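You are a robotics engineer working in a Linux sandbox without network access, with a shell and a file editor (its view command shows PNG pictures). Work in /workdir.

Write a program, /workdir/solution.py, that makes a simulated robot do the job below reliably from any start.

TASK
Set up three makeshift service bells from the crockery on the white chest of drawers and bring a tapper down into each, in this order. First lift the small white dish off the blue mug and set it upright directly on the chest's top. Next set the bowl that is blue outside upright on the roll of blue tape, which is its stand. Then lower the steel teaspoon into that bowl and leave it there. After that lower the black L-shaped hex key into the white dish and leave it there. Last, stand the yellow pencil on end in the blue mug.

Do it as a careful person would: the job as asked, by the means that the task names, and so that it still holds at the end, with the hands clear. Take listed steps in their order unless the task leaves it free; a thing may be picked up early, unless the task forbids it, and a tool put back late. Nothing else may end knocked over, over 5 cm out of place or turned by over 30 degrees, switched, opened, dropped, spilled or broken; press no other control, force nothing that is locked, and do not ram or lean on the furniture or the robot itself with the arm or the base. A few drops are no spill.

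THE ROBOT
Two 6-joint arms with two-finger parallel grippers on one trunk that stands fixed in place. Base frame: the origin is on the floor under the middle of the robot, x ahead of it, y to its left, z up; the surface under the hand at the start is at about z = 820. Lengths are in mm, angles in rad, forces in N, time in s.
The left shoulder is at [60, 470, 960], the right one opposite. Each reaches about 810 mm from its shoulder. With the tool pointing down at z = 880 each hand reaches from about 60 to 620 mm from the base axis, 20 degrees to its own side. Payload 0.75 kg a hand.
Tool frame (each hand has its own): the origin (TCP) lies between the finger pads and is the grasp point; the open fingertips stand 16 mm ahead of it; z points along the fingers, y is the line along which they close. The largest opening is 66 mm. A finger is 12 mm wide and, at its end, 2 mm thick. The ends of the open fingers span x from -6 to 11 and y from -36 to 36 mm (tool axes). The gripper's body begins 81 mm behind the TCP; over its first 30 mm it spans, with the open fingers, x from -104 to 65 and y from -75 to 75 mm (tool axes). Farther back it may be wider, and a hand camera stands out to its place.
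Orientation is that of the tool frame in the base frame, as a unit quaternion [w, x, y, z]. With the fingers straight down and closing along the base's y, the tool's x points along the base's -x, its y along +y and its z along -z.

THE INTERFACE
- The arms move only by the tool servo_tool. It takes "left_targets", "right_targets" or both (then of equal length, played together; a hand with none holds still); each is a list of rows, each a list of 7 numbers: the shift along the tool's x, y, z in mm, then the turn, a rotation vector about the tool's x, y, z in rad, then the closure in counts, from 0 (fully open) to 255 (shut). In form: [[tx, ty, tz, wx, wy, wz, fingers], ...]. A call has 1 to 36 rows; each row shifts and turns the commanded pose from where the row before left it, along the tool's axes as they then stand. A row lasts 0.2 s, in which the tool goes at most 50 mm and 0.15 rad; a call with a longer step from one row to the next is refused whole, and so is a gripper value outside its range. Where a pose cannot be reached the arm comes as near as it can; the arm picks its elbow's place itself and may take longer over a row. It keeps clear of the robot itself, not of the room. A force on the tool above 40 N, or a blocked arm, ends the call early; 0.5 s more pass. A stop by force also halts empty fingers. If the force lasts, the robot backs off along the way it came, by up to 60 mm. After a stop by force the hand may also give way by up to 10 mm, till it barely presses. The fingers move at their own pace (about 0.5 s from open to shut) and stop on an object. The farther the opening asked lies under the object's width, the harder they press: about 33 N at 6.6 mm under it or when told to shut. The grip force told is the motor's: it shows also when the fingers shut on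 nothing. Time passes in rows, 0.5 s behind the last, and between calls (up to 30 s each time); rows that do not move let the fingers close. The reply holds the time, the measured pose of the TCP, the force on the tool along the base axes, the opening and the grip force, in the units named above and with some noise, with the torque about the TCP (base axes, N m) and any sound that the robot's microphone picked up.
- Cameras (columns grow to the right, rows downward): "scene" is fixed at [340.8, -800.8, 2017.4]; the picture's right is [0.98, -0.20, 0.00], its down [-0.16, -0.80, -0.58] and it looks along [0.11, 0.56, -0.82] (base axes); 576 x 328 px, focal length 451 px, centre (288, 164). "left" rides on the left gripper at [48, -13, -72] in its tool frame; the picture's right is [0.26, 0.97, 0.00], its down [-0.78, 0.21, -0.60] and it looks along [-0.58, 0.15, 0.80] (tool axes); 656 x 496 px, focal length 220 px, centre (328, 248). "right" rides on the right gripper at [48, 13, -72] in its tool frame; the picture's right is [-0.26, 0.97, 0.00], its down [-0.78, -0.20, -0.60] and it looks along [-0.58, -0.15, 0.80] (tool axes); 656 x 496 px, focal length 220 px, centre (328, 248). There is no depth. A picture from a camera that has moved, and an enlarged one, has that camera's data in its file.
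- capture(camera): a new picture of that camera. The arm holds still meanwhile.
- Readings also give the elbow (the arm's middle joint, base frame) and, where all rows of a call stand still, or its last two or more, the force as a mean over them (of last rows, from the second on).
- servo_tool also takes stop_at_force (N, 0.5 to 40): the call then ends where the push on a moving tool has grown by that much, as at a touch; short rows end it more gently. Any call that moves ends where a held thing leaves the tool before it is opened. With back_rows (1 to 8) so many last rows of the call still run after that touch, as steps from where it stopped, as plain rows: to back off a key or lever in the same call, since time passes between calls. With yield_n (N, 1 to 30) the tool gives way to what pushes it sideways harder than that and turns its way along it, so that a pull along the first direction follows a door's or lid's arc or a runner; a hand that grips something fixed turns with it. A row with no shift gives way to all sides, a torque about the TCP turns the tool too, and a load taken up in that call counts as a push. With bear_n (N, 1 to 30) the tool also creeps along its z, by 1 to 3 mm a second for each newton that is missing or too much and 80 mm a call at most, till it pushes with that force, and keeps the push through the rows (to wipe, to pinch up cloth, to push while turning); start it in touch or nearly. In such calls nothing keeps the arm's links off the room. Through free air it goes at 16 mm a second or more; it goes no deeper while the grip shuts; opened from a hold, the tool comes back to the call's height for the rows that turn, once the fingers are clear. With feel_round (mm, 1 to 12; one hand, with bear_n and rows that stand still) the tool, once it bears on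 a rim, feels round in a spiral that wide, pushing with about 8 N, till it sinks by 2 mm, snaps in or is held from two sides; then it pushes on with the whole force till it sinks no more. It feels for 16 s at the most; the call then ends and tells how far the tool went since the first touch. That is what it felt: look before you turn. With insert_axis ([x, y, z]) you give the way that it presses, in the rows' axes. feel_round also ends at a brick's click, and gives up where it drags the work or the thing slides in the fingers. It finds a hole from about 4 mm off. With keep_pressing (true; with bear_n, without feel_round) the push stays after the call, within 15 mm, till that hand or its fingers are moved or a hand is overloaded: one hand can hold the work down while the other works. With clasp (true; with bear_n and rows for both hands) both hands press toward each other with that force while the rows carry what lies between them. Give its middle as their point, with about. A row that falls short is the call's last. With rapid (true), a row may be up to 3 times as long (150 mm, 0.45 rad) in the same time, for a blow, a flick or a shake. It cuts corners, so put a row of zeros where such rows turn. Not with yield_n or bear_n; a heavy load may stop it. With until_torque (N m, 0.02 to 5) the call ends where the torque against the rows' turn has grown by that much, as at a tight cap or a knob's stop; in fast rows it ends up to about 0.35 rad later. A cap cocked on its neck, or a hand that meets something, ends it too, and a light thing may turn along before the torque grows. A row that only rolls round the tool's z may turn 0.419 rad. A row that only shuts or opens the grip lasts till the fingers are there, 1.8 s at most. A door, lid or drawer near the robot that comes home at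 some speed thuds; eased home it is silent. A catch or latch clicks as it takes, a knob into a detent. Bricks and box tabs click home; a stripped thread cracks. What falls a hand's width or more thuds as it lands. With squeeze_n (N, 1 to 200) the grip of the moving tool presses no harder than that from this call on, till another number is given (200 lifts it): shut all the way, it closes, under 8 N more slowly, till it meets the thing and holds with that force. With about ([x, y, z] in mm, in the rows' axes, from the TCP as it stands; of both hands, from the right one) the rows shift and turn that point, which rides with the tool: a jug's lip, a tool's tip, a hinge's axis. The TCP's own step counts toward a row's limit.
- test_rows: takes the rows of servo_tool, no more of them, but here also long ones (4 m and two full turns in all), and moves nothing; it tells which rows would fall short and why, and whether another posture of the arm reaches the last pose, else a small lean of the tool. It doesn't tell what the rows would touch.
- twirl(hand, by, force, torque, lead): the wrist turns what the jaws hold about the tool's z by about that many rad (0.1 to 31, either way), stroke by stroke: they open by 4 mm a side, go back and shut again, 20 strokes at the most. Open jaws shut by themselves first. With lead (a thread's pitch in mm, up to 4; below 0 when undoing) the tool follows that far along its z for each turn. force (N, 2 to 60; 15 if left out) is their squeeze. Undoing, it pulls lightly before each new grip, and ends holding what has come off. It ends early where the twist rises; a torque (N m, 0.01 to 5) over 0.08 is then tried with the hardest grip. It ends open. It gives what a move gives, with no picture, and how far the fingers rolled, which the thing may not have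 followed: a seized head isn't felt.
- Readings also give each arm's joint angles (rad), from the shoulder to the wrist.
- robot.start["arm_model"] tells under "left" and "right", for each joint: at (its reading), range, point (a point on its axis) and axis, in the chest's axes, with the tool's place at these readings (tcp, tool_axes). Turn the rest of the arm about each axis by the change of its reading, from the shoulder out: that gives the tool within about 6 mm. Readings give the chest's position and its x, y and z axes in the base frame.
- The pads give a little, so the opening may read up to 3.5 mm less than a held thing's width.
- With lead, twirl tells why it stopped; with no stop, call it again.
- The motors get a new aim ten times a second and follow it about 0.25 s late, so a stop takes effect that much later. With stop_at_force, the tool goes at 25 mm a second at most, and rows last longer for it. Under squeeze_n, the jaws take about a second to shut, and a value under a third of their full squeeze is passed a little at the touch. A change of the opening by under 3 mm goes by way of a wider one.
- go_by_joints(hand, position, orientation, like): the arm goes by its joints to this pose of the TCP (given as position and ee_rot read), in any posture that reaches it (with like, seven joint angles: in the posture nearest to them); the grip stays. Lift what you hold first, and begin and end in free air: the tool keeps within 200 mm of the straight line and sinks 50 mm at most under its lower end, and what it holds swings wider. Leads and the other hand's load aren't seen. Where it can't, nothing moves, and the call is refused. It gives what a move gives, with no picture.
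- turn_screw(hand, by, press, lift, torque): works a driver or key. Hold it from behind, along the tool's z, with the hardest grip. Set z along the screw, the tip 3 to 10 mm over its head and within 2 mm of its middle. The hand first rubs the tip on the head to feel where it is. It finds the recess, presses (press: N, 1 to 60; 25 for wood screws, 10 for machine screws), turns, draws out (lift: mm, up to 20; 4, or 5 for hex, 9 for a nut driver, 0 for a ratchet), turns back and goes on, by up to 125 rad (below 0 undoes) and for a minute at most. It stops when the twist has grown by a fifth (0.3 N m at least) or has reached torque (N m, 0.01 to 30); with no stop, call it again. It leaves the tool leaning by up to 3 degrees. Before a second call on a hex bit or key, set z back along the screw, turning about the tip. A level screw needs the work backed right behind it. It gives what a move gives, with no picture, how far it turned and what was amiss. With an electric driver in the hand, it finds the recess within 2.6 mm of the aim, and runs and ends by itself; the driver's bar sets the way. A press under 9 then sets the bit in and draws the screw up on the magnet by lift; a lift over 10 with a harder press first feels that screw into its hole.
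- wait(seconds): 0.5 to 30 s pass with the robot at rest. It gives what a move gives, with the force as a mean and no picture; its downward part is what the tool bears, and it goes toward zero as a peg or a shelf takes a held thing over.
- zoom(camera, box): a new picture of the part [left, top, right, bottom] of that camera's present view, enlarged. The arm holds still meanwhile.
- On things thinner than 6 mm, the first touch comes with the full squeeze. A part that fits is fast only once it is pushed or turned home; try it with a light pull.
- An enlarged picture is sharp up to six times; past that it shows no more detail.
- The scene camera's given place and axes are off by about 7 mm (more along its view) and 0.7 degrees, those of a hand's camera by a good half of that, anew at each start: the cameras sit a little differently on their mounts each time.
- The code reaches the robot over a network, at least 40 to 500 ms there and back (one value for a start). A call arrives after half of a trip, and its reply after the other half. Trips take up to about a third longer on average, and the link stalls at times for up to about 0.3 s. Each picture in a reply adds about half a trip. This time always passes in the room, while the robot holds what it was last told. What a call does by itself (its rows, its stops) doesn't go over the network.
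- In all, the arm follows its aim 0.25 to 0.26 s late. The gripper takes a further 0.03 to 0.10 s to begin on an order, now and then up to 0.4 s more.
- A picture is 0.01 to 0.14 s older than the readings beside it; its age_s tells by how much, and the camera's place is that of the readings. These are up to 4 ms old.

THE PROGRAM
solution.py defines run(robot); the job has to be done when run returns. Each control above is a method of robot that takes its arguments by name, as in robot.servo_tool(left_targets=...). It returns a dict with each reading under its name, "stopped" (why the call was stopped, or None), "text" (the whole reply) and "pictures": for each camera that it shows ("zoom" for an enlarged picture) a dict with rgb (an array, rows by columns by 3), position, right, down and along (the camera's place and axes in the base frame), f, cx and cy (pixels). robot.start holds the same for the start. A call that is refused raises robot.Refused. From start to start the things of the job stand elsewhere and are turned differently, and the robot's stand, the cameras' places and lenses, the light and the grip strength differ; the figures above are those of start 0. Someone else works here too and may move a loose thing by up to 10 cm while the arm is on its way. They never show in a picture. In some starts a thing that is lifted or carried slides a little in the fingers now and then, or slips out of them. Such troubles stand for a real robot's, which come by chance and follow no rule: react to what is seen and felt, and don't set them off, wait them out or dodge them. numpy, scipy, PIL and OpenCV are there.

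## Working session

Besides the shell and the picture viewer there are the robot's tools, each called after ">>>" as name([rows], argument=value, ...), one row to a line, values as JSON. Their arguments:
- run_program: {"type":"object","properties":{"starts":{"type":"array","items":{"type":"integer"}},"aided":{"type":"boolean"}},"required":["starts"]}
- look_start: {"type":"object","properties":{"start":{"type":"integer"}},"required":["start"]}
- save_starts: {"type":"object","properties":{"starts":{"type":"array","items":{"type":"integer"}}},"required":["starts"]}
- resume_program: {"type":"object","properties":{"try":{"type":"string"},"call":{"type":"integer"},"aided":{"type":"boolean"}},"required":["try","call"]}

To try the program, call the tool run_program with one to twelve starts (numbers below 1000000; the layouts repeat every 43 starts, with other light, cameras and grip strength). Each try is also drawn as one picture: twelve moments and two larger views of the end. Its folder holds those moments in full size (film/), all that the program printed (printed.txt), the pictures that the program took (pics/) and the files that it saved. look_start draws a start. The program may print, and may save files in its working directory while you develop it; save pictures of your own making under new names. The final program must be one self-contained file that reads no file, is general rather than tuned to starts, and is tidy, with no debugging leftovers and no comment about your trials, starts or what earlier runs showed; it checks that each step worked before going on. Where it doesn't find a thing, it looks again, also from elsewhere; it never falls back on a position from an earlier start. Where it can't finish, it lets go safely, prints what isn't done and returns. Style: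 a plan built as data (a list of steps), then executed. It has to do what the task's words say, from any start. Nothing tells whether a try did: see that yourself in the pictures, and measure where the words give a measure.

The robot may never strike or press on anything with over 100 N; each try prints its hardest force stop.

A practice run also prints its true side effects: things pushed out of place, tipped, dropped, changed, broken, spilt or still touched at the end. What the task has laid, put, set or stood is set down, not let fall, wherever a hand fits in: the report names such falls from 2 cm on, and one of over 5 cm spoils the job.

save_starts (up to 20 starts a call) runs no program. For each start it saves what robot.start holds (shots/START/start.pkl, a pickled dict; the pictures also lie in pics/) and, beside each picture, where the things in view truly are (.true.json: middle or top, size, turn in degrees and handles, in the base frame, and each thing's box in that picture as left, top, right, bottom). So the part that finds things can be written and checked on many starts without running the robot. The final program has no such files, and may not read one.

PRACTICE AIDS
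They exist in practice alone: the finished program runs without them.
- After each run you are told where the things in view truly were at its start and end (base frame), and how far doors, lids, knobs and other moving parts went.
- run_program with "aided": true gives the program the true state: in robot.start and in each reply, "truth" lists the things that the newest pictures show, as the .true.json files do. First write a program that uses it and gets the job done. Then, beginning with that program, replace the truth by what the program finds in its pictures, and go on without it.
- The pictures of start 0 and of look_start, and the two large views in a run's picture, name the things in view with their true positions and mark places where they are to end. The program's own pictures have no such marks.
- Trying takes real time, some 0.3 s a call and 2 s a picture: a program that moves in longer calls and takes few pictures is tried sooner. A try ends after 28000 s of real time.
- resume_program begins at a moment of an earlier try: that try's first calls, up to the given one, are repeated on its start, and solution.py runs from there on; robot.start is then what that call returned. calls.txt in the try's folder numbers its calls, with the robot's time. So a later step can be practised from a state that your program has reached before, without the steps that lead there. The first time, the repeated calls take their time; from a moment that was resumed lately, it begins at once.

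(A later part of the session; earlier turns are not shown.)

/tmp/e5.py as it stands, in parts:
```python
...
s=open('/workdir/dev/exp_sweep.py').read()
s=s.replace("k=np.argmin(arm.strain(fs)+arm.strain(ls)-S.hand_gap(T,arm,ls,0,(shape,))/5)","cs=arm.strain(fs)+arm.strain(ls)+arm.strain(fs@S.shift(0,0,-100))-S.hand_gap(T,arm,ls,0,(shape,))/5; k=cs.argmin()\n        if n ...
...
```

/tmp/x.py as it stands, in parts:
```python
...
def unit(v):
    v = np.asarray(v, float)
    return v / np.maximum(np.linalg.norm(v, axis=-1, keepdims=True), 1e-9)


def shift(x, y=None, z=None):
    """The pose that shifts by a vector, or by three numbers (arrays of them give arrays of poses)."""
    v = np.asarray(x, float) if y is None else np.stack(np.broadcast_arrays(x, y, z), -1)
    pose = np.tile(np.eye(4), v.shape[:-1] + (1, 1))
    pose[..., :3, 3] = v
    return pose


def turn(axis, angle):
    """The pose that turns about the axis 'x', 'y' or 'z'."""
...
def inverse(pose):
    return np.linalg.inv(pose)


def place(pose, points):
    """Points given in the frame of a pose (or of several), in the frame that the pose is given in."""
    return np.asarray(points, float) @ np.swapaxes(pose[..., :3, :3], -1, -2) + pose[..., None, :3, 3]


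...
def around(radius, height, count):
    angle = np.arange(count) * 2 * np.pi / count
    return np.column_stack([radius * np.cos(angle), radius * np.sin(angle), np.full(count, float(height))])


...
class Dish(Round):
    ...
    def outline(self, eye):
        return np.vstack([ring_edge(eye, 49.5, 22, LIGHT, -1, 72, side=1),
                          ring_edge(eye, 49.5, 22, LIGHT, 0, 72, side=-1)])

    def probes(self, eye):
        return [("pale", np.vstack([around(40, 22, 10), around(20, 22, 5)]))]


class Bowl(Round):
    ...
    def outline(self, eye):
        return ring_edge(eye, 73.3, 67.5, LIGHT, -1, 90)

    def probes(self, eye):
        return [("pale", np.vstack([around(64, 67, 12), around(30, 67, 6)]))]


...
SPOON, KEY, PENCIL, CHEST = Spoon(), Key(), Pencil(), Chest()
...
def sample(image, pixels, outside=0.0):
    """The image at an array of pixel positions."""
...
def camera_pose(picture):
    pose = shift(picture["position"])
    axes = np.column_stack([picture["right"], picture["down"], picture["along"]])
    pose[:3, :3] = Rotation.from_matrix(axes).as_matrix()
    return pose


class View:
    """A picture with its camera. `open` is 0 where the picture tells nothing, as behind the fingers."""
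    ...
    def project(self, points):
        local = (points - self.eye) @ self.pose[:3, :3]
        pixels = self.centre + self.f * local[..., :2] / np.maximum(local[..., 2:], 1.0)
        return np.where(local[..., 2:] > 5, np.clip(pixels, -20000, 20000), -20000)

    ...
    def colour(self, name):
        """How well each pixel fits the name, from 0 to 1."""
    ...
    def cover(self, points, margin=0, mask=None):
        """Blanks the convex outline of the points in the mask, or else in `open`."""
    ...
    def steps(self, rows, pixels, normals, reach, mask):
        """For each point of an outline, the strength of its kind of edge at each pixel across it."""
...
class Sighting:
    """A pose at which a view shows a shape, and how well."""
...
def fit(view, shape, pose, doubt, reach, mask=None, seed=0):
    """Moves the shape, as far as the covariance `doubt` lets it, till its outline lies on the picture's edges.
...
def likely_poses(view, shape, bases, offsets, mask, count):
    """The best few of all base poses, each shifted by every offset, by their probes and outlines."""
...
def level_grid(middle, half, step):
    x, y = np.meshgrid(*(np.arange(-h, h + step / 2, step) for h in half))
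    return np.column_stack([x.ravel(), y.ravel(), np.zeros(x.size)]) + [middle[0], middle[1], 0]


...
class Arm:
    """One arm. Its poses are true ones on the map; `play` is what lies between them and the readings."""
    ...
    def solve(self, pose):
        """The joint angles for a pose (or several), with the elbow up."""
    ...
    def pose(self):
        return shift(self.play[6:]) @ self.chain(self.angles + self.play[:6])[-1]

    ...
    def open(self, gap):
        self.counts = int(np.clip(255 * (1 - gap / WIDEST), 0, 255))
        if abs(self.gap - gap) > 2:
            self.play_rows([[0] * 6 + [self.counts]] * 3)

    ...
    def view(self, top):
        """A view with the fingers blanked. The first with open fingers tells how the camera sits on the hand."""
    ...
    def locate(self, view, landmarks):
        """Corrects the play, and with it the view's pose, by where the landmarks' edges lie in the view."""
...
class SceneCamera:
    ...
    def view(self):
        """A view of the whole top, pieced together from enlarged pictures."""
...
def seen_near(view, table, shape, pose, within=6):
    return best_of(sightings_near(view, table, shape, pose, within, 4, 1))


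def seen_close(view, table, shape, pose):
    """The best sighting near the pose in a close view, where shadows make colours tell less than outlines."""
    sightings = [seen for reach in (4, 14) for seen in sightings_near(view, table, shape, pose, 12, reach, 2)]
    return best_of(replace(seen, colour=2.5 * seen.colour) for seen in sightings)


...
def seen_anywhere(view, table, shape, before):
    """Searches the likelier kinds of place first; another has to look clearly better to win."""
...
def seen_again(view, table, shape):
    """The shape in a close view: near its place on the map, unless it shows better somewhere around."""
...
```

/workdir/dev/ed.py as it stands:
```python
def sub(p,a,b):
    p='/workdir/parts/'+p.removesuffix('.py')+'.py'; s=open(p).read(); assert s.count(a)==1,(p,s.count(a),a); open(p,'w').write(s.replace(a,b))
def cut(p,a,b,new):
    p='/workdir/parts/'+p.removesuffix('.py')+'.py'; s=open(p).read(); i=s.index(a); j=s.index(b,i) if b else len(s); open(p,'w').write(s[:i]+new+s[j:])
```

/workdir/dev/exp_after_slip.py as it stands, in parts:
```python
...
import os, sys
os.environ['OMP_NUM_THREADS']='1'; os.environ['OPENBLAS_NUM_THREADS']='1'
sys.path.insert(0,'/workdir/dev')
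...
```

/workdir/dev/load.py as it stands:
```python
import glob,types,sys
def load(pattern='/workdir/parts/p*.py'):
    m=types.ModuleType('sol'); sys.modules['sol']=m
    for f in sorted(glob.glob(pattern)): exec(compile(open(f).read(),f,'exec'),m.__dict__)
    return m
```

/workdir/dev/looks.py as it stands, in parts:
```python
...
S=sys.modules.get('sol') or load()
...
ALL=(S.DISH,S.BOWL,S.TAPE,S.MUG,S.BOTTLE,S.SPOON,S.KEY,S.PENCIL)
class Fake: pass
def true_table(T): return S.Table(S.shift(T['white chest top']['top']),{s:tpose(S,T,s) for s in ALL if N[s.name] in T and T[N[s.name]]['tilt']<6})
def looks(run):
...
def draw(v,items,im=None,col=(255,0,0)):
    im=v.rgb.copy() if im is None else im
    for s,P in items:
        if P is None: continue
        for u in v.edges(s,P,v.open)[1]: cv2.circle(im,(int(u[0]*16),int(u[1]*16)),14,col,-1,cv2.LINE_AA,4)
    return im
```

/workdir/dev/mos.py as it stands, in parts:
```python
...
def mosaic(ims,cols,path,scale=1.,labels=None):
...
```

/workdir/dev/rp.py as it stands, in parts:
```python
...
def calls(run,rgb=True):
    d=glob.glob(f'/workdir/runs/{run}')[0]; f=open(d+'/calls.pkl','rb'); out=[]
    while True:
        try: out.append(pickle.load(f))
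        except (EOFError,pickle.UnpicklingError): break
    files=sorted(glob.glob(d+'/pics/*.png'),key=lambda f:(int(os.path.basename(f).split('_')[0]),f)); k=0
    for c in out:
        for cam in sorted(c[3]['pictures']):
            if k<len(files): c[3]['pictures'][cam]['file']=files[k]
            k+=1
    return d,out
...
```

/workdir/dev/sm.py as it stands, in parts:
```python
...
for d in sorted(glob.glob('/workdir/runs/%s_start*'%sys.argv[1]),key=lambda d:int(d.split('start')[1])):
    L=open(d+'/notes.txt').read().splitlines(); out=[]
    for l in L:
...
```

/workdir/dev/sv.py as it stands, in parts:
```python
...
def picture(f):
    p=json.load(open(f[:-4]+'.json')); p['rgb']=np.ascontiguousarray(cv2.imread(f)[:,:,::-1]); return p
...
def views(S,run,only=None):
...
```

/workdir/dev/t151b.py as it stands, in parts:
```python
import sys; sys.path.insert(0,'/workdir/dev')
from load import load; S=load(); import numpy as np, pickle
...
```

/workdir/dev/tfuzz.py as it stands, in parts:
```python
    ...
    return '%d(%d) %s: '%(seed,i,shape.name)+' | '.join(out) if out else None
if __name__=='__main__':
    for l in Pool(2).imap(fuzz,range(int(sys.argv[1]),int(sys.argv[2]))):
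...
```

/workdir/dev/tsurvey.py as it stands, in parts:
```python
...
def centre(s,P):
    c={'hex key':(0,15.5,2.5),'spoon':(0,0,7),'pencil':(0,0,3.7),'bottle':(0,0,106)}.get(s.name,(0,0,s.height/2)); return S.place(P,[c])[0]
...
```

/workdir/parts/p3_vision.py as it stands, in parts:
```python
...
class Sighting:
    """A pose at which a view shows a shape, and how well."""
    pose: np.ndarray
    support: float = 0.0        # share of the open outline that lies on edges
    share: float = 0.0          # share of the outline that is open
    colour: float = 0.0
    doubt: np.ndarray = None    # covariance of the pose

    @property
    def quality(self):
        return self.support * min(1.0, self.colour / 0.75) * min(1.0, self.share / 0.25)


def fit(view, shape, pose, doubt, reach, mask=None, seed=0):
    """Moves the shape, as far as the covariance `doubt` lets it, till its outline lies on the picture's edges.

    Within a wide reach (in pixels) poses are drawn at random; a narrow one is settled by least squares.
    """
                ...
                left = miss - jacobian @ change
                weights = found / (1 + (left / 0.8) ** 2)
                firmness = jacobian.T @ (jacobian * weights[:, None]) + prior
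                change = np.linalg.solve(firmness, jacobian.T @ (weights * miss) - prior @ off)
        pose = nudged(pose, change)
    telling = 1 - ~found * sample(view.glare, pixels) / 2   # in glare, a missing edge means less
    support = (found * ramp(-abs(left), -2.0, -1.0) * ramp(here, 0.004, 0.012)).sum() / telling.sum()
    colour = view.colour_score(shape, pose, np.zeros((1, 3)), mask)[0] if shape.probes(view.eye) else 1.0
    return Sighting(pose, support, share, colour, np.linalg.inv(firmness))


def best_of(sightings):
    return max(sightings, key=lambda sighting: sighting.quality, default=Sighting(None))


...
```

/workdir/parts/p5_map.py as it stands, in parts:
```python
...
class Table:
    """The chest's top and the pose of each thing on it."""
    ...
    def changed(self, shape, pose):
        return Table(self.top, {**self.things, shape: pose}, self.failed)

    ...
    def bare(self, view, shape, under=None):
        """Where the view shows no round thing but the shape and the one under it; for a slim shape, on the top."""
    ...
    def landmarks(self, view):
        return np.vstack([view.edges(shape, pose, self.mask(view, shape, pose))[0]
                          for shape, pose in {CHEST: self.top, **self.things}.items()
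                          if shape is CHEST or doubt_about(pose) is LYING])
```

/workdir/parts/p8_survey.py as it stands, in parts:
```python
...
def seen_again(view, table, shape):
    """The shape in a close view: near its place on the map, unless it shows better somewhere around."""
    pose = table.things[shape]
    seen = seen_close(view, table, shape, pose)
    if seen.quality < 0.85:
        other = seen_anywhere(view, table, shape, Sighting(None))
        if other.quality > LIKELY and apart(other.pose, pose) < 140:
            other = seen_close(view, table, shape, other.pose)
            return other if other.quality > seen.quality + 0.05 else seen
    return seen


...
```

View /workdir/out/s151b.png

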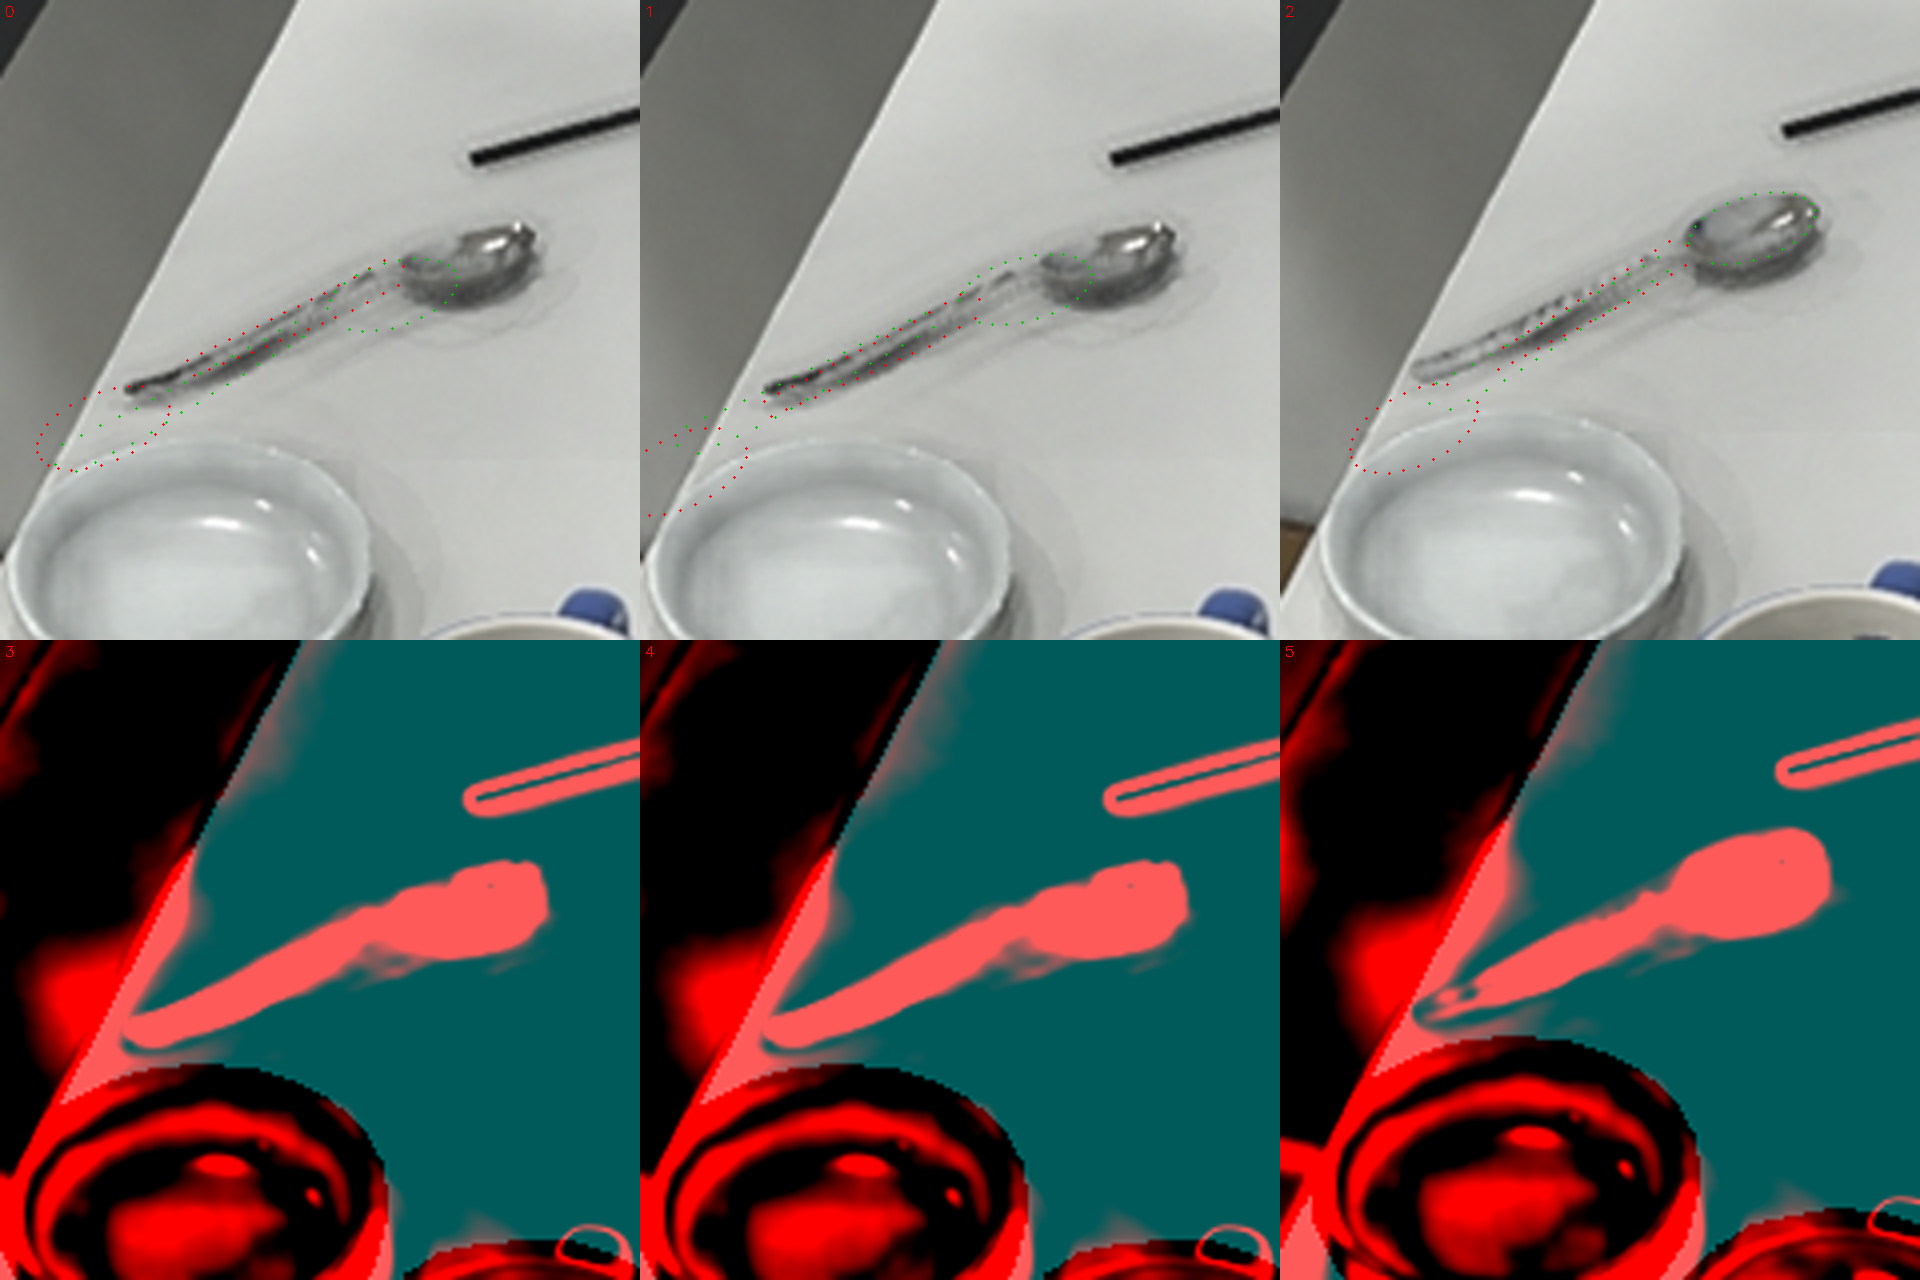

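```bash
cd /workdir && nproc && cat > dev/trev.py <<'E'
"""True against reversed spoon fits, under several masks."""
import os; os.environ['OMP_NUM_THREADS']='1'; os.environ['OPENBLAS_NUM_THREADS']='1'
import sys; sys.path.insert(0,'/workdir/dev')
from looks import *; import sv, pickle, glob
from multiprocessing import Pool
cv2.setNumThreads(1)
BOX={'plain':None,'beyond':(-200,-73),'head':(25,200),'halfhead':(50,200),'end':(-200,-35)}
def stats(v,P,mask):
    out=[]; st=v.colour('steel')
    head=S.SPOON.probes(v.eye)[0][1]; beyond=S.around(8,4,8)*[1.4,1,1]+[-94,0,0]
    for pts in (head,beyond):
        px=v.project(S.place(P,pts)); seen=S.sample(mask,px); out+=[(S.sample(st,px)*seen).mean(),seen.mean()]
    return out
def both(v,t,P,close):
    res={}
    for name,box in BOX.items():
        if close and name not in('plain','beyond'): continue
        mask=t.bare(v,S.SPOON)
        if box: v.cover(S.place(P,[(x,y,z) for x in box for y in(-40,40) for z in(0,6)]),0,mask)
        r=[]
        for base in (P,P@S.turn('z',np.pi)):
            offs=S.place(P,S.level_grid((0,0),(75,9),2.5))-P[:3,3]
            c=S.likely_poses(v,S.SPOON,base@S.turn('z',np.arange(-9,10,3)*S.DEG),offs,mask,4)
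            xs=[S.fit(v,S.SPOON,p,S.LYING,6,mask) for p in c]
            r.append([(x.support,x.share,x.colour,*stats(v,x.pose,mask),(S.inverse(P)@x.pose)[0,3]) for x in xs if x.quality])
        res[name]=r
    return res
def one(run):
    out=[]
    try:
        d,C=calls(run); T={t['name']:t for t in C[0][3]['truth']}; t=true_table(T)
        for n,v,cam in sv.views(S,run,[]):
            if S.SPOON in t.things: out.append((run,'scene',both(v,t,t.things[S.SPOON],False)))
        ns=[int(l.split()[0]) for l in open(d+'/notes.txt') if ' find spoon' in l][:2]
        for n,a,v,t,T in looks(run):
            if n in ns and S.SPOON in t.things and t.things[S.SPOON][2,3]<825: out.append((run,'close',both(v,t,t.things[S.SPOON],True)))
            if n>=max(ns,default=0): break
    except Exception as e: print(run,repr(e))
    return out
if __name__=='__main__':
    runs=[os.path.basename(d) for k in('030','032','033','034','035','036') for d in sorted(glob.glob(f'/workdir/runs/{k}_*')) if os.path.exists(d+'/calls.pkl')]
    res=[x for o in Pool(2).imap(one,runs) for x in o]
    pickle.dump(res,open('/workdir/out/rev.pkl','wb')); print(len(runs),len(res))
E
time python dev/trev.py
```

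```text
2
57 161
real	7m15.399s
user	13m14.728s
sys	0m4.665s
```

```bash
cd /workdir && cat > dev/trev2.py <<'E'
import pickle,numpy as np
res=pickle.load(open('/workdir/out/rev.pkl','rb'))
def q(x,close): return x[0]*min(1,x[2]*(2.5 if close else 1)/.75)*min(1,x[1]/.25)
rules={'quality':lambda x,c:q(x,c),'q*share':lambda x,c:q(x,c)*x[1],'q*sqrt':lambda x,c:q(x,c)*x[1]**.5,
 'q*(1-.5beyond)':lambda x,c:q(x,c)*(1-.5*x[5]),'q*(1+head-beyond)/2':lambda x,c:q(x,c)*(1+.5*(x[3]-x[5]))/1.5,
 'q*share*(1-.5b)':lambda x,c:q(x,c)*x[1]*(1-.5*x[5]),'q*sqrt*(1-.5b)':lambda x,c:q(x,c)*x[1]**.5*(1-.5*x[5])}
for kind in('scene','close'):
  for m in ('plain','beyond','head','halfhead','end'):
    rows=[r[2][m] for r in res if r[1]==kind and m in r[2]]
    if not rows: continue
    c=kind=='close'; print(kind,m,len(rows),'no true cand',sum(not r[0] for r in rows))
    for name,f in rules.items():
        a=np.array([[max([f(x,c) for x in side],default=0) for side in r] for r in rows])
        al=np.array([abs(max(r[0],key=lambda x:f(x,c))[7]) for r in rows if r[0]])
        d=a[:,0]-a[:,1]
        print('   %-22s wrong %2d  margin p0 %.2f p5 %.2f p25 %.2f | along>8mm %d'%(name,(d<0).sum(),*np.percentile(d,[0,5,25]),(al>8).sum()))
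E
python dev/trev2.py
```

```text
scene plain 57 no true cand 0
   quality                wrong  2  margin p0 -0.04 p5 0.03 p25 0.13 | along>8mm 10
   q*share                wrong  1  margin p0 -0.04 p5 0.08 p25 0.19 | along>8mm 8
   q*sqrt                 wrong  1  margin p0 -0.04 p5 0.09 p25 0.16 | along>8mm 8
   q*(1-.5beyond)         wrong  1  margin p0 -0.02 p5 0.10 p25 0.20 | along>8mm 9
   q*(1+head-beyond)/2    wrong  2  margin p0 -0.02 p5 0.10 p25 0.22 | along>8mm 9
   q*share*(1-.5b)        wrong  1  margin p0 -0.02 p5 0.08 p25 0.19 | along>8mm 8
   q*sqrt*(1-.5b)         wrong  1  margin p0 -0.02 p5 0.10 p25 0.20 | along>8mm 8
scene beyond 57 no true cand 0
   quality                wrong  4  margin p0 -0.06 p5 -0.02 p25 0.06 | along>8mm 16
   q*share                wrong  1  margin p0 -0.00 p5 0.09 p25 0.18 | along>8mm 13
   q*sqrt                 wrong  1  margin p0 -0.02 p5 0.10 p25 0.15 | along>8mm 14
   q*(1-.5beyond)         wrong  0  margin p0 0.08 p5 0.12 p25 0.21 | along>8mm 16
   q*(1+head-beyond)/2    wrong  0  margin p0 0.06 p5 0.18 p25 0.25 | along>8mm 18
   q*share*(1-.5b)        wrong  0  margin p0 0.09 p5 0.10 p25 0.22 | along>8mm 13
   q*sqrt*(1-.5b)         wrong  0  margin p0 0.10 p5 0.12 p25 0.22 | along>8mm 14
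scene head 57 no true cand 0
   quality                wrong  5  margin p0 -0.14 p5 -0.03 p25 0.04 | along>8mm 29
   q*share                wrong  9  margin p0 -0.08 p5 -0.03 p25 0.03 | along>8mm 30
   q*sqrt                 wrong  9  margin p0 -0.10 p5 -0.04 p25 0.04 | along>8mm 31
   q*(1-.5beyond)         wrong  8  margin p0 -0.17 p5 -0.08 p25 0.04 | along>8mm 26
   q*(1+head-beyond)/2    wrong 24  margin p0 -0.18 p5 -0.13 p25 -0.05 | along>8mm 34
   q*share*(1-.5b)        wrong  9  margin p0 -0.12 p5 -0.03 p25 0.02 | along>8mm 29
   q*sqrt*(1-.5b)         wrong 10  margin p0 -0.14 p5 -0.04 p25 0.04 | along>8mm 29
scene halfhead 57 no true cand 0
   quality                wrong  2  margin p0 -0.12 p5 0.03 p25 0.14 | along>8mm 13
   q*share                wrong  2  margin p0 -0.06 p5 0.03 p25 0.12 | along>8mm 10
   q*sqrt                 wrong  3  margin p0 -0.06 p5 0.02 p25 0.13 | along>8mm 11
   q*(1-.5beyond)         wrong  3  margin p0 -0.17 p5 0.02 p25 0.17 | along>8mm 10
   q*(1+head-beyond)/2    wrong  4  margin p0 -0.16 p5 -0.03 p25 0.13 | along>8mm 13
   q*share*(1-.5b)        wrong  2  margin p0 -0.08 p5 0.03 p25 0.14 | along>8mm 10
   q*sqrt*(1-.5b)         wrong  3  margin p0 -0.06 p5 0.02 p25 0.15 | along>8mm 9
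scene end 57 no true cand 0
   quality                wrong  4  margin p0 -0.08 p5 -0.00 p25 0.09 | along>8mm 15
   q*share                wrong  3  margin p0 -0.03 p5 0.01 p25 0.11 | along>8mm 13
   q*sqrt                 wrong  3  margin p0 -0.03 p5 0.02 p25 0.12 | along>8mm 14
   q*(1-.5beyond)         wrong  4  margin p0 -0.07 p5 -0.00 p25 0.14 | along>8mm 15
   q*(1+head-beyond)/2    wrong  0  margin p0 0.04 p5 0.12 p25 0.28 | along>8mm 16
   q*share*(1-.5b)        wrong  3  margin p0 -0.02 p5 0.01 p25 0.11 | along>8mm 13
   q*sqrt*(1-.5b)         wrong  2  margin p0 -0.03 p5 0.03 p25 0.13 | along>8mm 14
close plain 104 no true cand 0
   quality                wrong 30  margin p0 -0.26 p5 -0.10 p25 -0.02 | along>8mm 26
   q*share                wrong  5  margin p0 -0.05 p5 0.00 p25 0.11 | along>8mm 17
   q*sqrt                 wrong  5  margin p0 -0.06 p5 0.01 p25 0.08 | along>8mm 19
   q*(1-.5beyond)         wrong 10  margin p0 -0.22 p5 -0.05 p25 0.07 | along>8mm 20
   q*(1+head-beyond)/2    wrong 14  margin p0 -0.25 p5 -0.08 p25 0.06 | along>8mm 19
   q*share*(1-.5b)        wrong  7  margin p0 -0.21 p5 -0.01 p25 0.10 | along>8mm 19
   q*sqrt*(1-.5b)         wrong  7  margin p0 -0.18 p5 -0.01 p25 0.09 | along>8mm 19
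close beyond 104 no true cand 0
   quality                wrong 73  margin p0 -0.24 p5 -0.19 p25 -0.10 | along>8mm 38
   q*share                wrong  7  margin p0 -0.07 p5 -0.01 p25 0.07 | along>8mm 32
   q*sqrt                 wrong 23  margin p0 -0.14 p5 -0.06 p25 0.01 | along>8mm 36
   q*(1-.5beyond)         wrong 11  margin p0 -0.18 p5 -0.03 p25 0.08 | along>8mm 35
   q*(1+head-beyond)/2    wrong  3  margin p0 -0.07 p5 0.05 p25 0.13 | along>8mm 44
   q*share*(1-.5b)        wrong  6  margin p0 -0.06 p5 -0.00 p25 0.13 | along>8mm 31
   q*sqrt*(1-.5b)         wrong  6  margin p0 -0.10 p5 -0.00 p25 0.12 | along>8mm 34
```

```bash
cd /workdir && mkdir -p out/sp && cat > dev/spoon_data.py <<'E'
"""Caches views of the lying spoon with its true pose."""
import os; os.environ['OMP_NUM_THREADS']='1'; os.environ['OPENBLAS_NUM_THREADS']='1'
import sys; sys.path.insert(0,'/workdir/dev')
from looks import *; import sv, pickle, glob
from multiprocessing import Pool
cv2.setNumThreads(1)
def save(name,v,t):
    pickle.dump(dict(picture=dict(rgb=v.rgb,f=v.f,cx=v.centre[0]+.5,cy=v.centre[1]+.5),pose=v.pose,open=v.open.astype(np.uint8),top=t.top,things={s.name:P for s,P in t.things.items()}),open(f'/workdir/out/sp/{name}.pkl','wb'))
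def one(run):
    try:
        d,C=calls(run); T={t['name']:t for t in C[0][3]['truth']}; t=true_table(T)
        for n,v,cam in sv.views(S,run,[]):
            # the map's frame lies a little off the true one: take the offset from the round things
            if S.SPOON in t.things:
                offs=[(x.pose-t.things[s])[:3,3] for s in (S.TAPE,S.BOWL,S.KEY) for x in [S.seen_near(v,t,s,t.things[s],20)] if x.quality>.7]
                o=S.shift(np.mean(offs,0)*[1,1,0]); save(f'scene_{run}',v,S.Table(cam.top,{s:o@P for s,P in t.things.items()}))
        ns=[int(l.split()[0]) for l in open(d+'/notes.txt') if ' find spoon' in l][:2]
        for n,a,v,t,T in looks(run):
            if n in ns and S.SPOON in t.things and t.things[S.SPOON][2,3]<825: save(f'close_{run}_{n}',v,t)
            if n>=max(ns,default=0): break
    except Exception as e: print(run,repr(e))
def get(f):
    d=pickle.load(open(f,'rb')); by={s.name:s for s in ALL}
    v=S.View(d['picture'],d['pose'],d['top']); v.open=d['open'].astype(np.float32)
    return v,S.Table(d['top'],{by[k]:P for k,P in d['things'].items()})
if __name__=='__main__':
    runs=[os.path.basename(d) for k in('026','027','028','029','030','032','033','034','035','036','038') for d in sorted(glob.glob(f'/workdir/runs/{k}_*')) if os.path.exists(d+'/calls.pkl')]
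    print(len(runs)); list(Pool(2).imap(one,runs))
E
time timeout 570 python dev/spoon_data.py; ls out/sp | cut -d_ -f1 | uniq -c; du -sh out/sp
```

```text
87
    160 close
     87 scene
611M	out/sp
real	7m28.788s
user	14m20.362s
sys	0m7.355s
```

```bash
cd /workdir && cat > dev/spoon_feat.py <<'E'
from spoon_data import *
BOX={'plain':None,'beyond':(-200,-73),'head':(25,200),'halfhead':(50,200),'end':(-200,-35)}
BEY=S.around(8,4,8)*[1.4,1,1]+[-92,0,0]
def feats(v,x,mask,P):
    eye=S.place(S.inverse(x.pose),v.eye)[0]; rows=S.SPOON.outline(eye)
    rows[:,:3],rows[:,3:6]=S.place(x.pose,rows[:,:3]),rows[:,3:6]@x.pose[:3,:3].T
    px=v.project(rows[:,:3]); seen=S.sample(mask,px)>.9; nrm=S.unit(rows[:,3:6]@v.pose[:3,:2])
    st=v.steps(rows,px,nrm,1,mask).max(1); st[~seen]=np.nan
    pr=[]
    for pts in [p for _,p in S.SPOON.probes(eye)]+[BEY]:
        u=v.project(S.place(x.pose,pts)); pr.append((S.sample(v.colour('steel'),u),S.sample(mask,u),S.sample(v.tex,u)))
    D=S.inverse(P)@x.pose
    return dict(support=x.support,share=x.share,colour=x.colour,steps=st,probes=pr,err=(D[0,3],D[1,3],np.degrees(np.arctan2(D[1,0],D[0,0]))))
def one(f):
    v,t=get(f); P=t.things[S.SPOON]; close='close' in f; res={}
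    L=v.channels[0]; g=np.hypot(cv2.Sobel(L,-1,1,0),cv2.Sobel(L,-1,0,1))/8
    k=max(1.,2*v.f/np.linalg.norm(P[:3,3]-v.eye)); v.tex=cv2.GaussianBlur(g/(g+.03),(0,0),k)
    for name,box in BOX.items():
        if close and name not in('plain','beyond'): continue
        mask=t.bare(v,S.SPOON)
        if box: v.cover(S.place(P,[(x,y,z) for x in box for y in(-40,40) for z in(0,6)]),0,mask)
        r=[]
        for base in (P,P@S.turn('z',np.pi)):
            offs=S.place(P,S.level_grid((0,0),(70,7.5),2.5))-P[:3,3]
            c=S.likely_poses(v,S.SPOON,base@S.turn('z',np.arange(-6,7,3)*S.DEG),offs,mask,5)
            r+=[dict(feats(v,x,mask,P),rank=i) for i,p in enumerate(c) for x in [S.fit(v,S.SPOON,p,S.LYING,6,mask)] if x.quality]
        res[name]=r
    return os.path.basename(f)[:-4],res
if __name__=='__main__':
    pickle.dump(dict(Pool(2).imap(one,sorted(glob.glob('/workdir/out/sp/*.pkl')))),open('/workdir/out/feat.pkl','wb'))
E
cd dev && time timeout 570 python spoon_feat.py
```

```text
real	2m36.830s
user	4m59.709s
sys	0m4.547s
```

```bash
cd /workdir && cat > dev/spoon_rank.py <<'E'
import pickle,numpy as np,warnings
from scipy.optimize import minimize
warnings.simplefilter('ignore'); np.set_printoptions(precision=2,suppress=True,linewidth=200)
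D=pickle.load(open('/workdir/out/feat.pkl','rb'))
def good(c): return abs(c['err'][0])<10 and abs(c['err'][1])<7 and abs(c['err'][2])<10
def rev(c): return abs(c['err'][2])>90
def q(c,close): return c['support']*min(1,c['colour']*(2.5 if close else 1)/.75)*min(1,c['share']/.25)
def g(c,k,sl=slice(None),base=0): s=c['steps'][sl]; return np.nansum(s/(s+k)-base)/len(s)
def pm(c,i,j=0,base=0): p=c['probes'][i]; return ((p[j]-base)*p[1]).mean()
def report(name,f):
    out=[]
    for kind in('scene','close'):
      for m in ('plain','beyond','end','halfhead','head'):
        rows=[r[m] for k,r in D.items() if k.startswith(kind) and m in r and r[m]]
        if not rows: continue
        b=[max(r,key=lambda c:f(c,kind=='close')) for r in rows]
        out.append('%s/%s %d/%d'%(kind[0],m[:4],sum(map(rev,b)),sum(not good(c) for c in b)))
    print('%-26s'%name,' | '.join(out))
if __name__=='__main__':
    print('reversed/not good')
    report('oracle',lambda c,k:good(c)-rev(c)*.5)
    report('quality',q); report('q*share',lambda c,k:q(c,k)*c['share'])
    for k in(.02,.05,.1):
        report('g%.2f*col'%k,lambda c,cl:g(c,k)*min(1,c['colour']*(2.5 if cl else 1)/.75))
        report('g%.2f*col/sqrtsh'%k,lambda c,cl:g(c,k)*min(1,c['colour']*(2.5 if cl else 1)/.75)/c['share']**.5)
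        report('g%.2f*colraw'%k,lambda c,cl:g(c,k)*c['colour'])
    F={'supp*sh':lambda c:c['support']*c['share'],'share':lambda c:c['share'],'gH':lambda c:g(c,.04,slice(0,24)),'gR':lambda c:g(c,.04,slice(24,54)),'gE':lambda c:g(c,.04,slice(54,58)),
       'head':lambda c:pm(c,0,0,.5),'axis':lambda c:pm(c,1,0,.5),'not':lambda c:pm(c,2,0,.5),'bey':lambda c:pm(c,3,0,.5),'thead':lambda c:pm(c,0,2,.3),'taxis':lambda c:pm(c,1,2,.3),'tnot':lambda c:pm(c,2,2,.3),'tbey':lambda c:pm(c,3,2,.3)}
    for keys in (list(F),[k for k in F if k[0]!='t'],['supp*sh','share','gH','gR','gE','thead','taxis','tnot','tbey']):
        sets=[(np.array([[F[k](c) for k in keys] for c in r]),np.array([good(c) for c in r])) for x in D.values() for r in x.values() if any(map(good,r))]
        def loss(w):
            L=0;G=np.zeros(len(w))
            for X,y in sets:
                s=X@w; e=np.exp(s-s.max()); p=e/e.sum(); pg=p*y/max((p*y).sum(),1e-300); L-=np.log(max((p*y).sum(),1e-300)); G+=(p-pg)@X
            return L+.02*w@w,G+.04*w
        w=minimize(loss,np.zeros(len(keys)),jac=True).x; print(dict(zip(keys,w.round(1).tolist())))
        report('linear',lambda c,k:np.array([F[j](c) for j in keys])@w)
E
python dev/spoon_rank.py
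```

```text
reversed/not good
oracle                     s/plai 0/0 | s/beyo 0/2 | s/end 0/2 | s/half 0/2 | s/head 0/9 | c/plai 0/0 | c/beyo 0/0
quality                    s/plai 1/7 | s/beyo 8/23 | s/end 4/22 | s/half 1/23 | s/head 4/41 | c/plai 41/52 | c/beyo 113/117
q*share                    s/plai 0/5 | s/beyo 0/15 | s/end 3/17 | s/half 0/17 | s/head 7/46 | c/plai 3/13 | c/beyo 12/26
g0.02*col                  s/plai 1/4 | s/beyo 1/14 | s/end 4/13 | s/half 3/24 | s/head 16/53 | c/plai 1/12 | c/beyo 1/17
g0.02*col/sqrtsh           s/plai 1/5 | s/beyo 0/12 | s/end 3/14 | s/half 2/16 | s/head 12/41 | c/plai 0/3 | c/beyo 5/17
g0.02*colraw               s/plai 1/6 | s/beyo 0/15 | s/end 3/17 | s/half 2/19 | s/head 14/51 | c/plai 4/21 | c/beyo 0/22
g0.05*col                  s/plai 1/5 | s/beyo 0/13 | s/end 2/12 | s/half 2/22 | s/head 9/45 | c/plai 1/9 | c/beyo 0/12
g0.05*col/sqrtsh           s/plai 0/5 | s/beyo 0/12 | s/end 1/13 | s/half 1/17 | s/head 4/38 | c/plai 1/5 | c/beyo 9/19
g0.05*colraw               s/plai 1/7 | s/beyo 0/14 | s/end 1/15 | s/half 2/20 | s/head 9/45 | c/plai 3/18 | c/beyo 0/18
g0.10*col                  s/plai 0/5 | s/beyo 1/12 | s/end 1/11 | s/half 1/21 | s/head 8/43 | c/plai 1/7 | c/beyo 2/12
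g0.10*col/sqrtsh           s/plai 0/5 | s/beyo 0/12 | s/end 1/14 | s/half 1/20 | s/head 3/38 | c/plai 2/8 | c/beyo 16/29
g0.10*colraw               s/plai 1/7 | s/beyo 0/14 | s/end 1/14 | s/half 2/20 | s/head 6/43 | c/plai 2/15 | c/beyo 0/16
{'supp*sh': 5.5, 'share': -6.5, 'gH': 17.5, 'gR': 18.1, 'gE': 3.9, 'head': -2.6, 'axis': 3.7, 'not': -5.7, 'bey': -1.0, 'thead': 4.6, 'taxis': 4.8, 'tnot': -15.7, 'tbey': -2.8}
linear                     s/plai 0/5 | s/beyo 0/10 | s/end 2/10 | s/half 1/16 | s/head 8/18 | c/plai 0/1 | c/beyo 2/11
{'supp*sh': 6.1, 'share': -6.7, 'gH': 20.0, 'gR': 19.5, 'gE': 3.9, 'head': -1.8, 'axis': 3.4, 'not': -7.6, 'bey': -2.1}
linear                     s/plai 0/6 | s/beyo 0/11 | s/end 3/12 | s/half 3/16 | s/head 9/19 | c/plai 0/0 | c/beyo 1/11
{'supp*sh': 6.3, 'share': -5.5, 'gH': 16.1, 'gR': 18.6, 'gE': 4.0, 'thead': 2.9, 'taxis': 7.2, 'tnot': -16.5, 'tbey': -4.2}
linear                     s/plai 0/4 | s/beyo 0/8 | s/end 3/12 | s/half 0/16 | s/head 9/18 | c/plai 1/4 | c/beyo 4/15
```

```bash
cd /workdir/dev && cat > /tmp/r2.py <<'E'
import sys; sys.path.insert(0,'/workdir/dev')
from spoon_rank import *
def col(c,cl,nb=0):
    def grp(v,s): return ((v*s).sum()+.6)/(s.sum()+1)
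    p=c['probes']; v=np.r_[p[2][0],p[3][0][:nb*2:2]]; s=np.r_[p[2][1],p[3][1][:nb*2:2]]
    return min(grp(*p[0][:2]),grp(*p[1][:2]),grp(1-v,s))
def cf(c,cl,nb=0): return min(1,col(c,cl,nb)*(2.5 if cl else 1)/.75)
for k in(.03,.05,.08):
  for e in(0,.25):
    report('q*g%.2f/sh^%.2f'%(k,e),lambda c,cl:q(c,cl)*g(c,k)/c['share']**e)
    report('cf*g%.2f/sh^%.2f'%(k,e),lambda c,cl:cf(c,cl)*g(c,k)/c['share']**e)
    report('cf4*g%.2f/sh^%.2f'%(k,e),lambda c,cl:cf(c,cl,4)*g(c,k)/c['share']**e)
    report('q4*g%.2f/sh^%.2f'%(k,e),lambda c,cl:c['support']*cf(c,cl,4)*g(c,k)/c['share']**e)
for kind in('scene','close'):
    a=np.array([g(max(r['plain'],key=lambda c:good(c)*g(c,.05)),.05) for k,r in D.items() if k.startswith(kind)]); print(kind,np.percentile(a,[0,5,25,50,100]))
E
python /tmp/r2.py
```

```text
q*g0.03/sh^0.00            s/plai 0/5 | s/beyo 0/15 | s/end 2/16 | s/half 1/17 | s/head 6/29 | c/plai 3/12 | c/beyo 22/30
cf*g0.03/sh^0.00           s/plai 1/4 | s/beyo 1/13 | s/end 3/12 | s/half 3/23 | s/head 12/47 | c/plai 1/9 | c/beyo 0/15
cf4*g0.03/sh^0.00          s/plai 1/4 | s/beyo 1/13 | s/end 5/14 | s/half 3/21 | s/head 12/47 | c/plai 1/9 | c/beyo 0/15
q4*g0.03/sh^0.00           s/plai 0/5 | s/beyo 0/15 | s/end 2/16 | s/half 0/16 | s/head 5/29 | c/plai 3/12 | c/beyo 22/30
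q*g0.03/sh^0.25            s/plai 0/5 | s/beyo 0/14 | s/end 2/15 | s/half 0/15 | s/head 6/27 | c/plai 8/18 | c/beyo 36/45
cf*g0.03/sh^0.25           s/plai 1/5 | s/beyo 0/12 | s/end 1/12 | s/half 2/19 | s/head 13/43 | c/plai 0/5 | c/beyo 1/15
cf4*g0.03/sh^0.25          s/plai 1/4 | s/beyo 0/12 | s/end 4/15 | s/half 2/18 | s/head 13/43 | c/plai 0/5 | c/beyo 1/15
q4*g0.03/sh^0.25           s/plai 0/5 | s/beyo 0/14 | s/end 1/15 | s/half 0/15 | s/head 5/28 | c/plai 8/18 | c/beyo 36/45
q*g0.05/sh^0.00            s/plai 0/5 | s/beyo 0/15 | s/end 2/16 | s/half 1/18 | s/head 6/29 | c/plai 4/12 | c/beyo 24/33
cf*g0.05/sh^0.00           s/plai 1/5 | s/beyo 0/13 | s/end 2/12 | s/half 2/22 | s/head 9/45 | c/plai 1/9 | c/beyo 0/12
cf4*g0.05/sh^0.00          s/plai 1/5 | s/beyo 0/13 | s/end 3/13 | s/half 2/21 | s/head 9/45 | c/plai 1/9 | c/beyo 0/12
q4*g0.05/sh^0.00           s/plai 0/5 | s/beyo 0/15 | s/end 1/16 | s/half 0/17 | s/head 5/29 | c/plai 4/12 | c/beyo 24/33
q*g0.05/sh^0.25            s/plai 0/5 | s/beyo 0/14 | s/end 2/15 | s/half 0/14 | s/head 5/27 | c/plai 9/19 | c/beyo 36/45
cf*g0.05/sh^0.25           s/plai 1/5 | s/beyo 0/12 | s/end 1/12 | s/half 2/20 | s/head 6/41 | c/plai 0/3 | c/beyo 2/12
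cf4*g0.05/sh^0.25          s/plai 1/5 | s/beyo 0/12 | s/end 2/13 | s/half 2/18 | s/head 6/41 | c/plai 0/3 | c/beyo 2/12
q4*g0.05/sh^0.25           s/plai 0/5 | s/beyo 0/14 | s/end 1/15 | s/half 0/14 | s/head 5/28 | c/plai 9/19 | c/beyo 36/45
q*g0.08/sh^0.00            s/plai 0/5 | s/beyo 0/14 | s/end 1/15 | s/half 1/18 | s/head 6/28 | c/plai 6/15 | c/beyo 28/36
cf*g0.08/sh^0.00           s/plai 0/5 | s/beyo 1/12 | s/end 1/11 | s/half 1/22 | s/head 8/43 | c/plai 0/6 | c/beyo 2/12
cf4*g0.08/sh^0.00          s/plai 0/4 | s/beyo 1/12 | s/end 2/12 | s/half 1/21 | s/head 8/43 | c/plai 0/6 | c/beyo 2/12
q4*g0.08/sh^0.00           s/plai 0/5 | s/beyo 0/14 | s/end 0/15 | s/half 0/17 | s/head 5/28 | c/plai 6/15 | c/beyo 28/36
q*g0.08/sh^0.25            s/plai 0/5 | s/beyo 0/13 | s/end 1/14 | s/half 1/15 | s/head 5/27 | c/plai 10/20 | c/beyo 37/45
cf*g0.08/sh^0.25           s/plai 0/5 | s/beyo 0/12 | s/end 1/12 | s/half 1/20 | s/head 6/41 | c/plai 0/4 | c/beyo 4/14
cf4*g0.08/sh^0.25          s/plai 0/5 | s/beyo 0/12 | s/end 1/12 | s/half 1/19 | s/head 6/41 | c/plai 0/4 | c/beyo 4/14
q4*g0.08/sh^0.25           s/plai 0/5 | s/beyo 0/13 | s/end 0/14 | s/half 0/14 | s/head 5/28 | c/plai 10/20 | c/beyo 37/45
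scene [0.26 0.42 0.49 0.53 0.65]
close [0.27 0.36 0.41 0.46 0.64]
```

```bash
cd /workdir && python - <<'E'
import sys; sys.path.insert(0,'dev')
from ed import sub
sub('p3_vision','''    doubt: np.ndarray = None    # covariance of the pose
''','''    doubt: np.ndarray = None    # covariance of the pose
    weight: float = 1.0         # how much its support counts against that of other sightings of the thing
''')
sub('p3_vision','''min(1.0, self.share / 0.25)

''','''min(1.0, self.share / 0.25)

    @property
    def merit(self):
        return self.quality * self.weight

''')
sub('p3_vision','''    return Sighting(pose, support, share, colour, np.linalg.inv(firmness))
''','''    # The spoon's edges may be as faint as its shadow's, so its sightings are ranked by how much strong edge they have.
    weight = share * np.mean(here / (here + 0.08)) / max(support, 0.1) if shape is SPOON else 1.0
    return Sighting(pose, support, share, colour, np.linalg.inv(firmness), weight)
''')
sub('p3_vision','''key=lambda sighting: sighting.quality, default''','''key=lambda sighting: sighting.merit, default''')
sub('p8_survey','''    if seen.quality < 0.85:
        other''','''    if seen.quality < 0.85 or shape is SPOON:   # its handle alone fits either way round
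        other''')
sub('p8_survey','''other.quality > seen.quality + 0.05 else seen''','''other.merit > 1.07 * seen.merit else seen''')
E
cat > dev/spoon_e2e.py <<'E'
"""End to end on the cached views: scene search from scratch; close view with the map right and reversed."""
import sys,os
if len(sys.argv)>1:
    import load as L; _l=L.load; L.load=lambda p=None:_l(f'/workdir/bak/{sys.argv[1]}/p*.py')
from spoon_data import *
def err(P,x):
    if x.pose is None: return (999,999,999,0)
    D=S.inverse(P)@x.pose; return D[0,3],D[1,3],np.degrees(np.arctan2(D[1,0],D[0,0])),x.quality
def one(f):
    v,t=get(f); P=t.things.pop(S.SPOON); out={}
    if 'scene' in f:
        out['scene']=err(P,S.seen_anywhere(v,t,S.SPOON,S.Sighting(None)))
        v.cover(S.place(P,[(x,y,z) for x in(-140,-73) for y in(-40,40) for z in(0,6)]))
        out['scene beyond']=err(P,S.seen_anywhere(v,t,S.SPOON,S.Sighting(None)))
    else:
        r=np.random.default_rng(len(f)+sum(map(ord,f))); N=S.shift(*r.normal(0,3,2),0)@S.turn('z',r.normal(0,.03))
        out['close']=err(P,S.seen_again(v,t.changed(S.SPOON,P@N),S.SPOON))
        v.cover(S.place(P,[(x,y,z) for x in(-140,-73) for y in(-40,40) for z in(0,6)]))
        out['close reversed']=err(P,S.seen_again(v,t.changed(S.SPOON,P@S.shift(-45,0,0)@S.turn('z',np.pi)@N),S.SPOON))
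    return os.path.basename(f)[:-4],out
fs=sorted(glob.glob('/workdir/out/sp/*.pkl')); fs=[f for i,f in enumerate(fs) if 'scene' in f or i%2==0]
R=dict(Pool(2).imap(one,fs))
for k in('scene','scene beyond','close','close reversed'):
    a=np.array([r[k] for r in R.values() if k in r]); n=[n for n,r in R.items() if k in r]; ok=a[:,3]>.45
    rev=ok&(abs(a[:,2])>90); off=ok&~rev&((abs(a[:,0])>15)|(abs(a[:,1])>8))
    print(k,len(a),'unseen',(~ok).sum(),'reversed',rev.sum(),'off',off.sum(),'along p50/90',np.percentile(abs(a[ok&~rev,0]),[50,90]),'across',np.percentile(abs(a[ok&~rev,1]),[50,90]),'q p5/50',np.percentile(a[:,3]*100,[5,50]))
    if k in('scene','close'): print('   ',[(n[i],a[i].round(1).tolist()) for i in np.flatnonzero(rev|off|~ok)])
E
cd dev; (python spoon_e2e.py > ../out/e2e_new.txt 2>&1; python spoon_e2e.py parts_h > ../out/e2e_old.txt 2>&1); cat ../out/e2e_new.txt ../out/e2e_old.txt
```

```text
Still running in the background as job /tmp/bash_jobs.1000/cf58080aa5b0 (pid 11583).
```

>>> save_starts(starts=[151])

```text
shots/151: start.pkl, pics/000_scene.true.json, pics/000_right.true.json, pics/000_left.true.json
```

```bash
cd /workdir && cat > dev/t151c.py <<'E'
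import sys; sys.path.insert(0,'/workdir/dev')
from looks import *; import sv,pickle
keep=pickle.load(open('out/k151.pkl','rb')); by={s.name:s for s in ALL}
def show(tag,x): print(tag,'%.2f(%.2f/%.2f/%.2f) merit %.2f'%(x.quality,x.support,x.share,x.colour,x.merit),x.pose is not None and (x.pose[:3,3],round(np.degrees(np.arctan2(x.pose[1,0],x.pose[0,0])))))
ims=[]
for n,v,cam in sv.views(S,'040_start151',[306,317,339]):
    if n<300: continue
    t=S.Table(keep[n][0],{by[k]:p for k,p in keep[n][1].items()}); t.things.pop(S.SPOON)
    x=S.seen_anywhere(v,t,S.SPOON,S.Sighting(None)); show(n,x); ims.append(sv.draw(v,[(S.SPOON,x.pose)],(350,30,820),80,4))
f=Fake(); f.start=pickle.load(open('shots/151/start.pkl','rb')); a=S.Arm(f,'left'); given=a.mount.copy()
for n,k in((311,306),(321,317),(324,317),(344,339),(348,339),(391,386)):
    p=sv.picture(f'runs/040_start151/pics/{n}_left.png'); f.capture=lambda camera:{'pictures':{'left':p}}
    a.angles=a.solve(S.camera_pose(p)@S.inverse(given)); a.gap=66
    t=S.Table(keep[k][0],{by[k]:p for k,p in keep[k][1].items()}); v=a.view(t.top)
    for _ in range(2): a.locate(v,S.Table(t.top,{s:P for s,P in t.things.items() if s is not S.SPOON}).landmarks(v))
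    if n==391: t.things.pop(S.SPOON); x=S.seen_anywhere(v,t,S.SPOON,S.Sighting(None))
    else: show('  near',S.seen_close(v,t,S.SPOON,t.things[S.SPOON])); x=S.seen_again(v,t,S.SPOON)
    show(n,x); ims.append(draw(v,[(S.SPOON,x.pose)]))
mosaic(ims,3,'out/s151b.png',.9)
E
python dev/t151c.py; cat out/e2e_new.txt
```

```text
306 0.75(0.75/1.00/0.84) merit 0.44 (array([353.3,  37.3, 820. ]), 40)
317 0.78(0.78/1.00/0.84) merit 0.44 (array([353.3,  37.3, 820. ]), 40)
339 0.70(0.70/0.97/0.82) merit 0.39 (array([347.7,  36.5, 820. ]), 53)
  near 0.62(0.62/0.72/0.82) merit 0.25 (array([326.6,  19.3, 820. ]), -134)
311 0.57(0.57/1.00/1.97) merit 0.39 (array([351.1,  46.8, 820.2]), 48)
  near 0.59(0.59/0.74/1.08) merit 0.26 (array([327. ,  18.2, 819.9]), -131)
321 0.70(0.70/0.84/1.72) merit 0.39 (array([350.8,  43. , 820.1]), 44)
  near 0.44(0.44/0.74/0.82) merit 0.19 (array([328.9,  25.2, 820. ]), -132)
324 0.71(0.71/0.90/2.06) merit 0.41 (array([351.8,  43.4, 819.6]), 44)
  near 0.65(0.65/0.59/1.50) merit 0.23 (array([313.1,   8. , 820. ]), -132)
344 0.70(0.70/0.60/1.70) merit 0.26 (array([341.1,  35.7, 820. ]), 46)
  near 0.52(0.52/0.55/1.08) merit 0.21 (array([318.9,  14. , 820. ]), -132)
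348 0.52(0.52/0.55/1.08) merit 0.21 (array([318.9,  14. , 820. ]), -132)
391 0.55(0.60/0.60/0.69) merit 0.22 (array([560.4, 240.7, 820. ]), 174)
```

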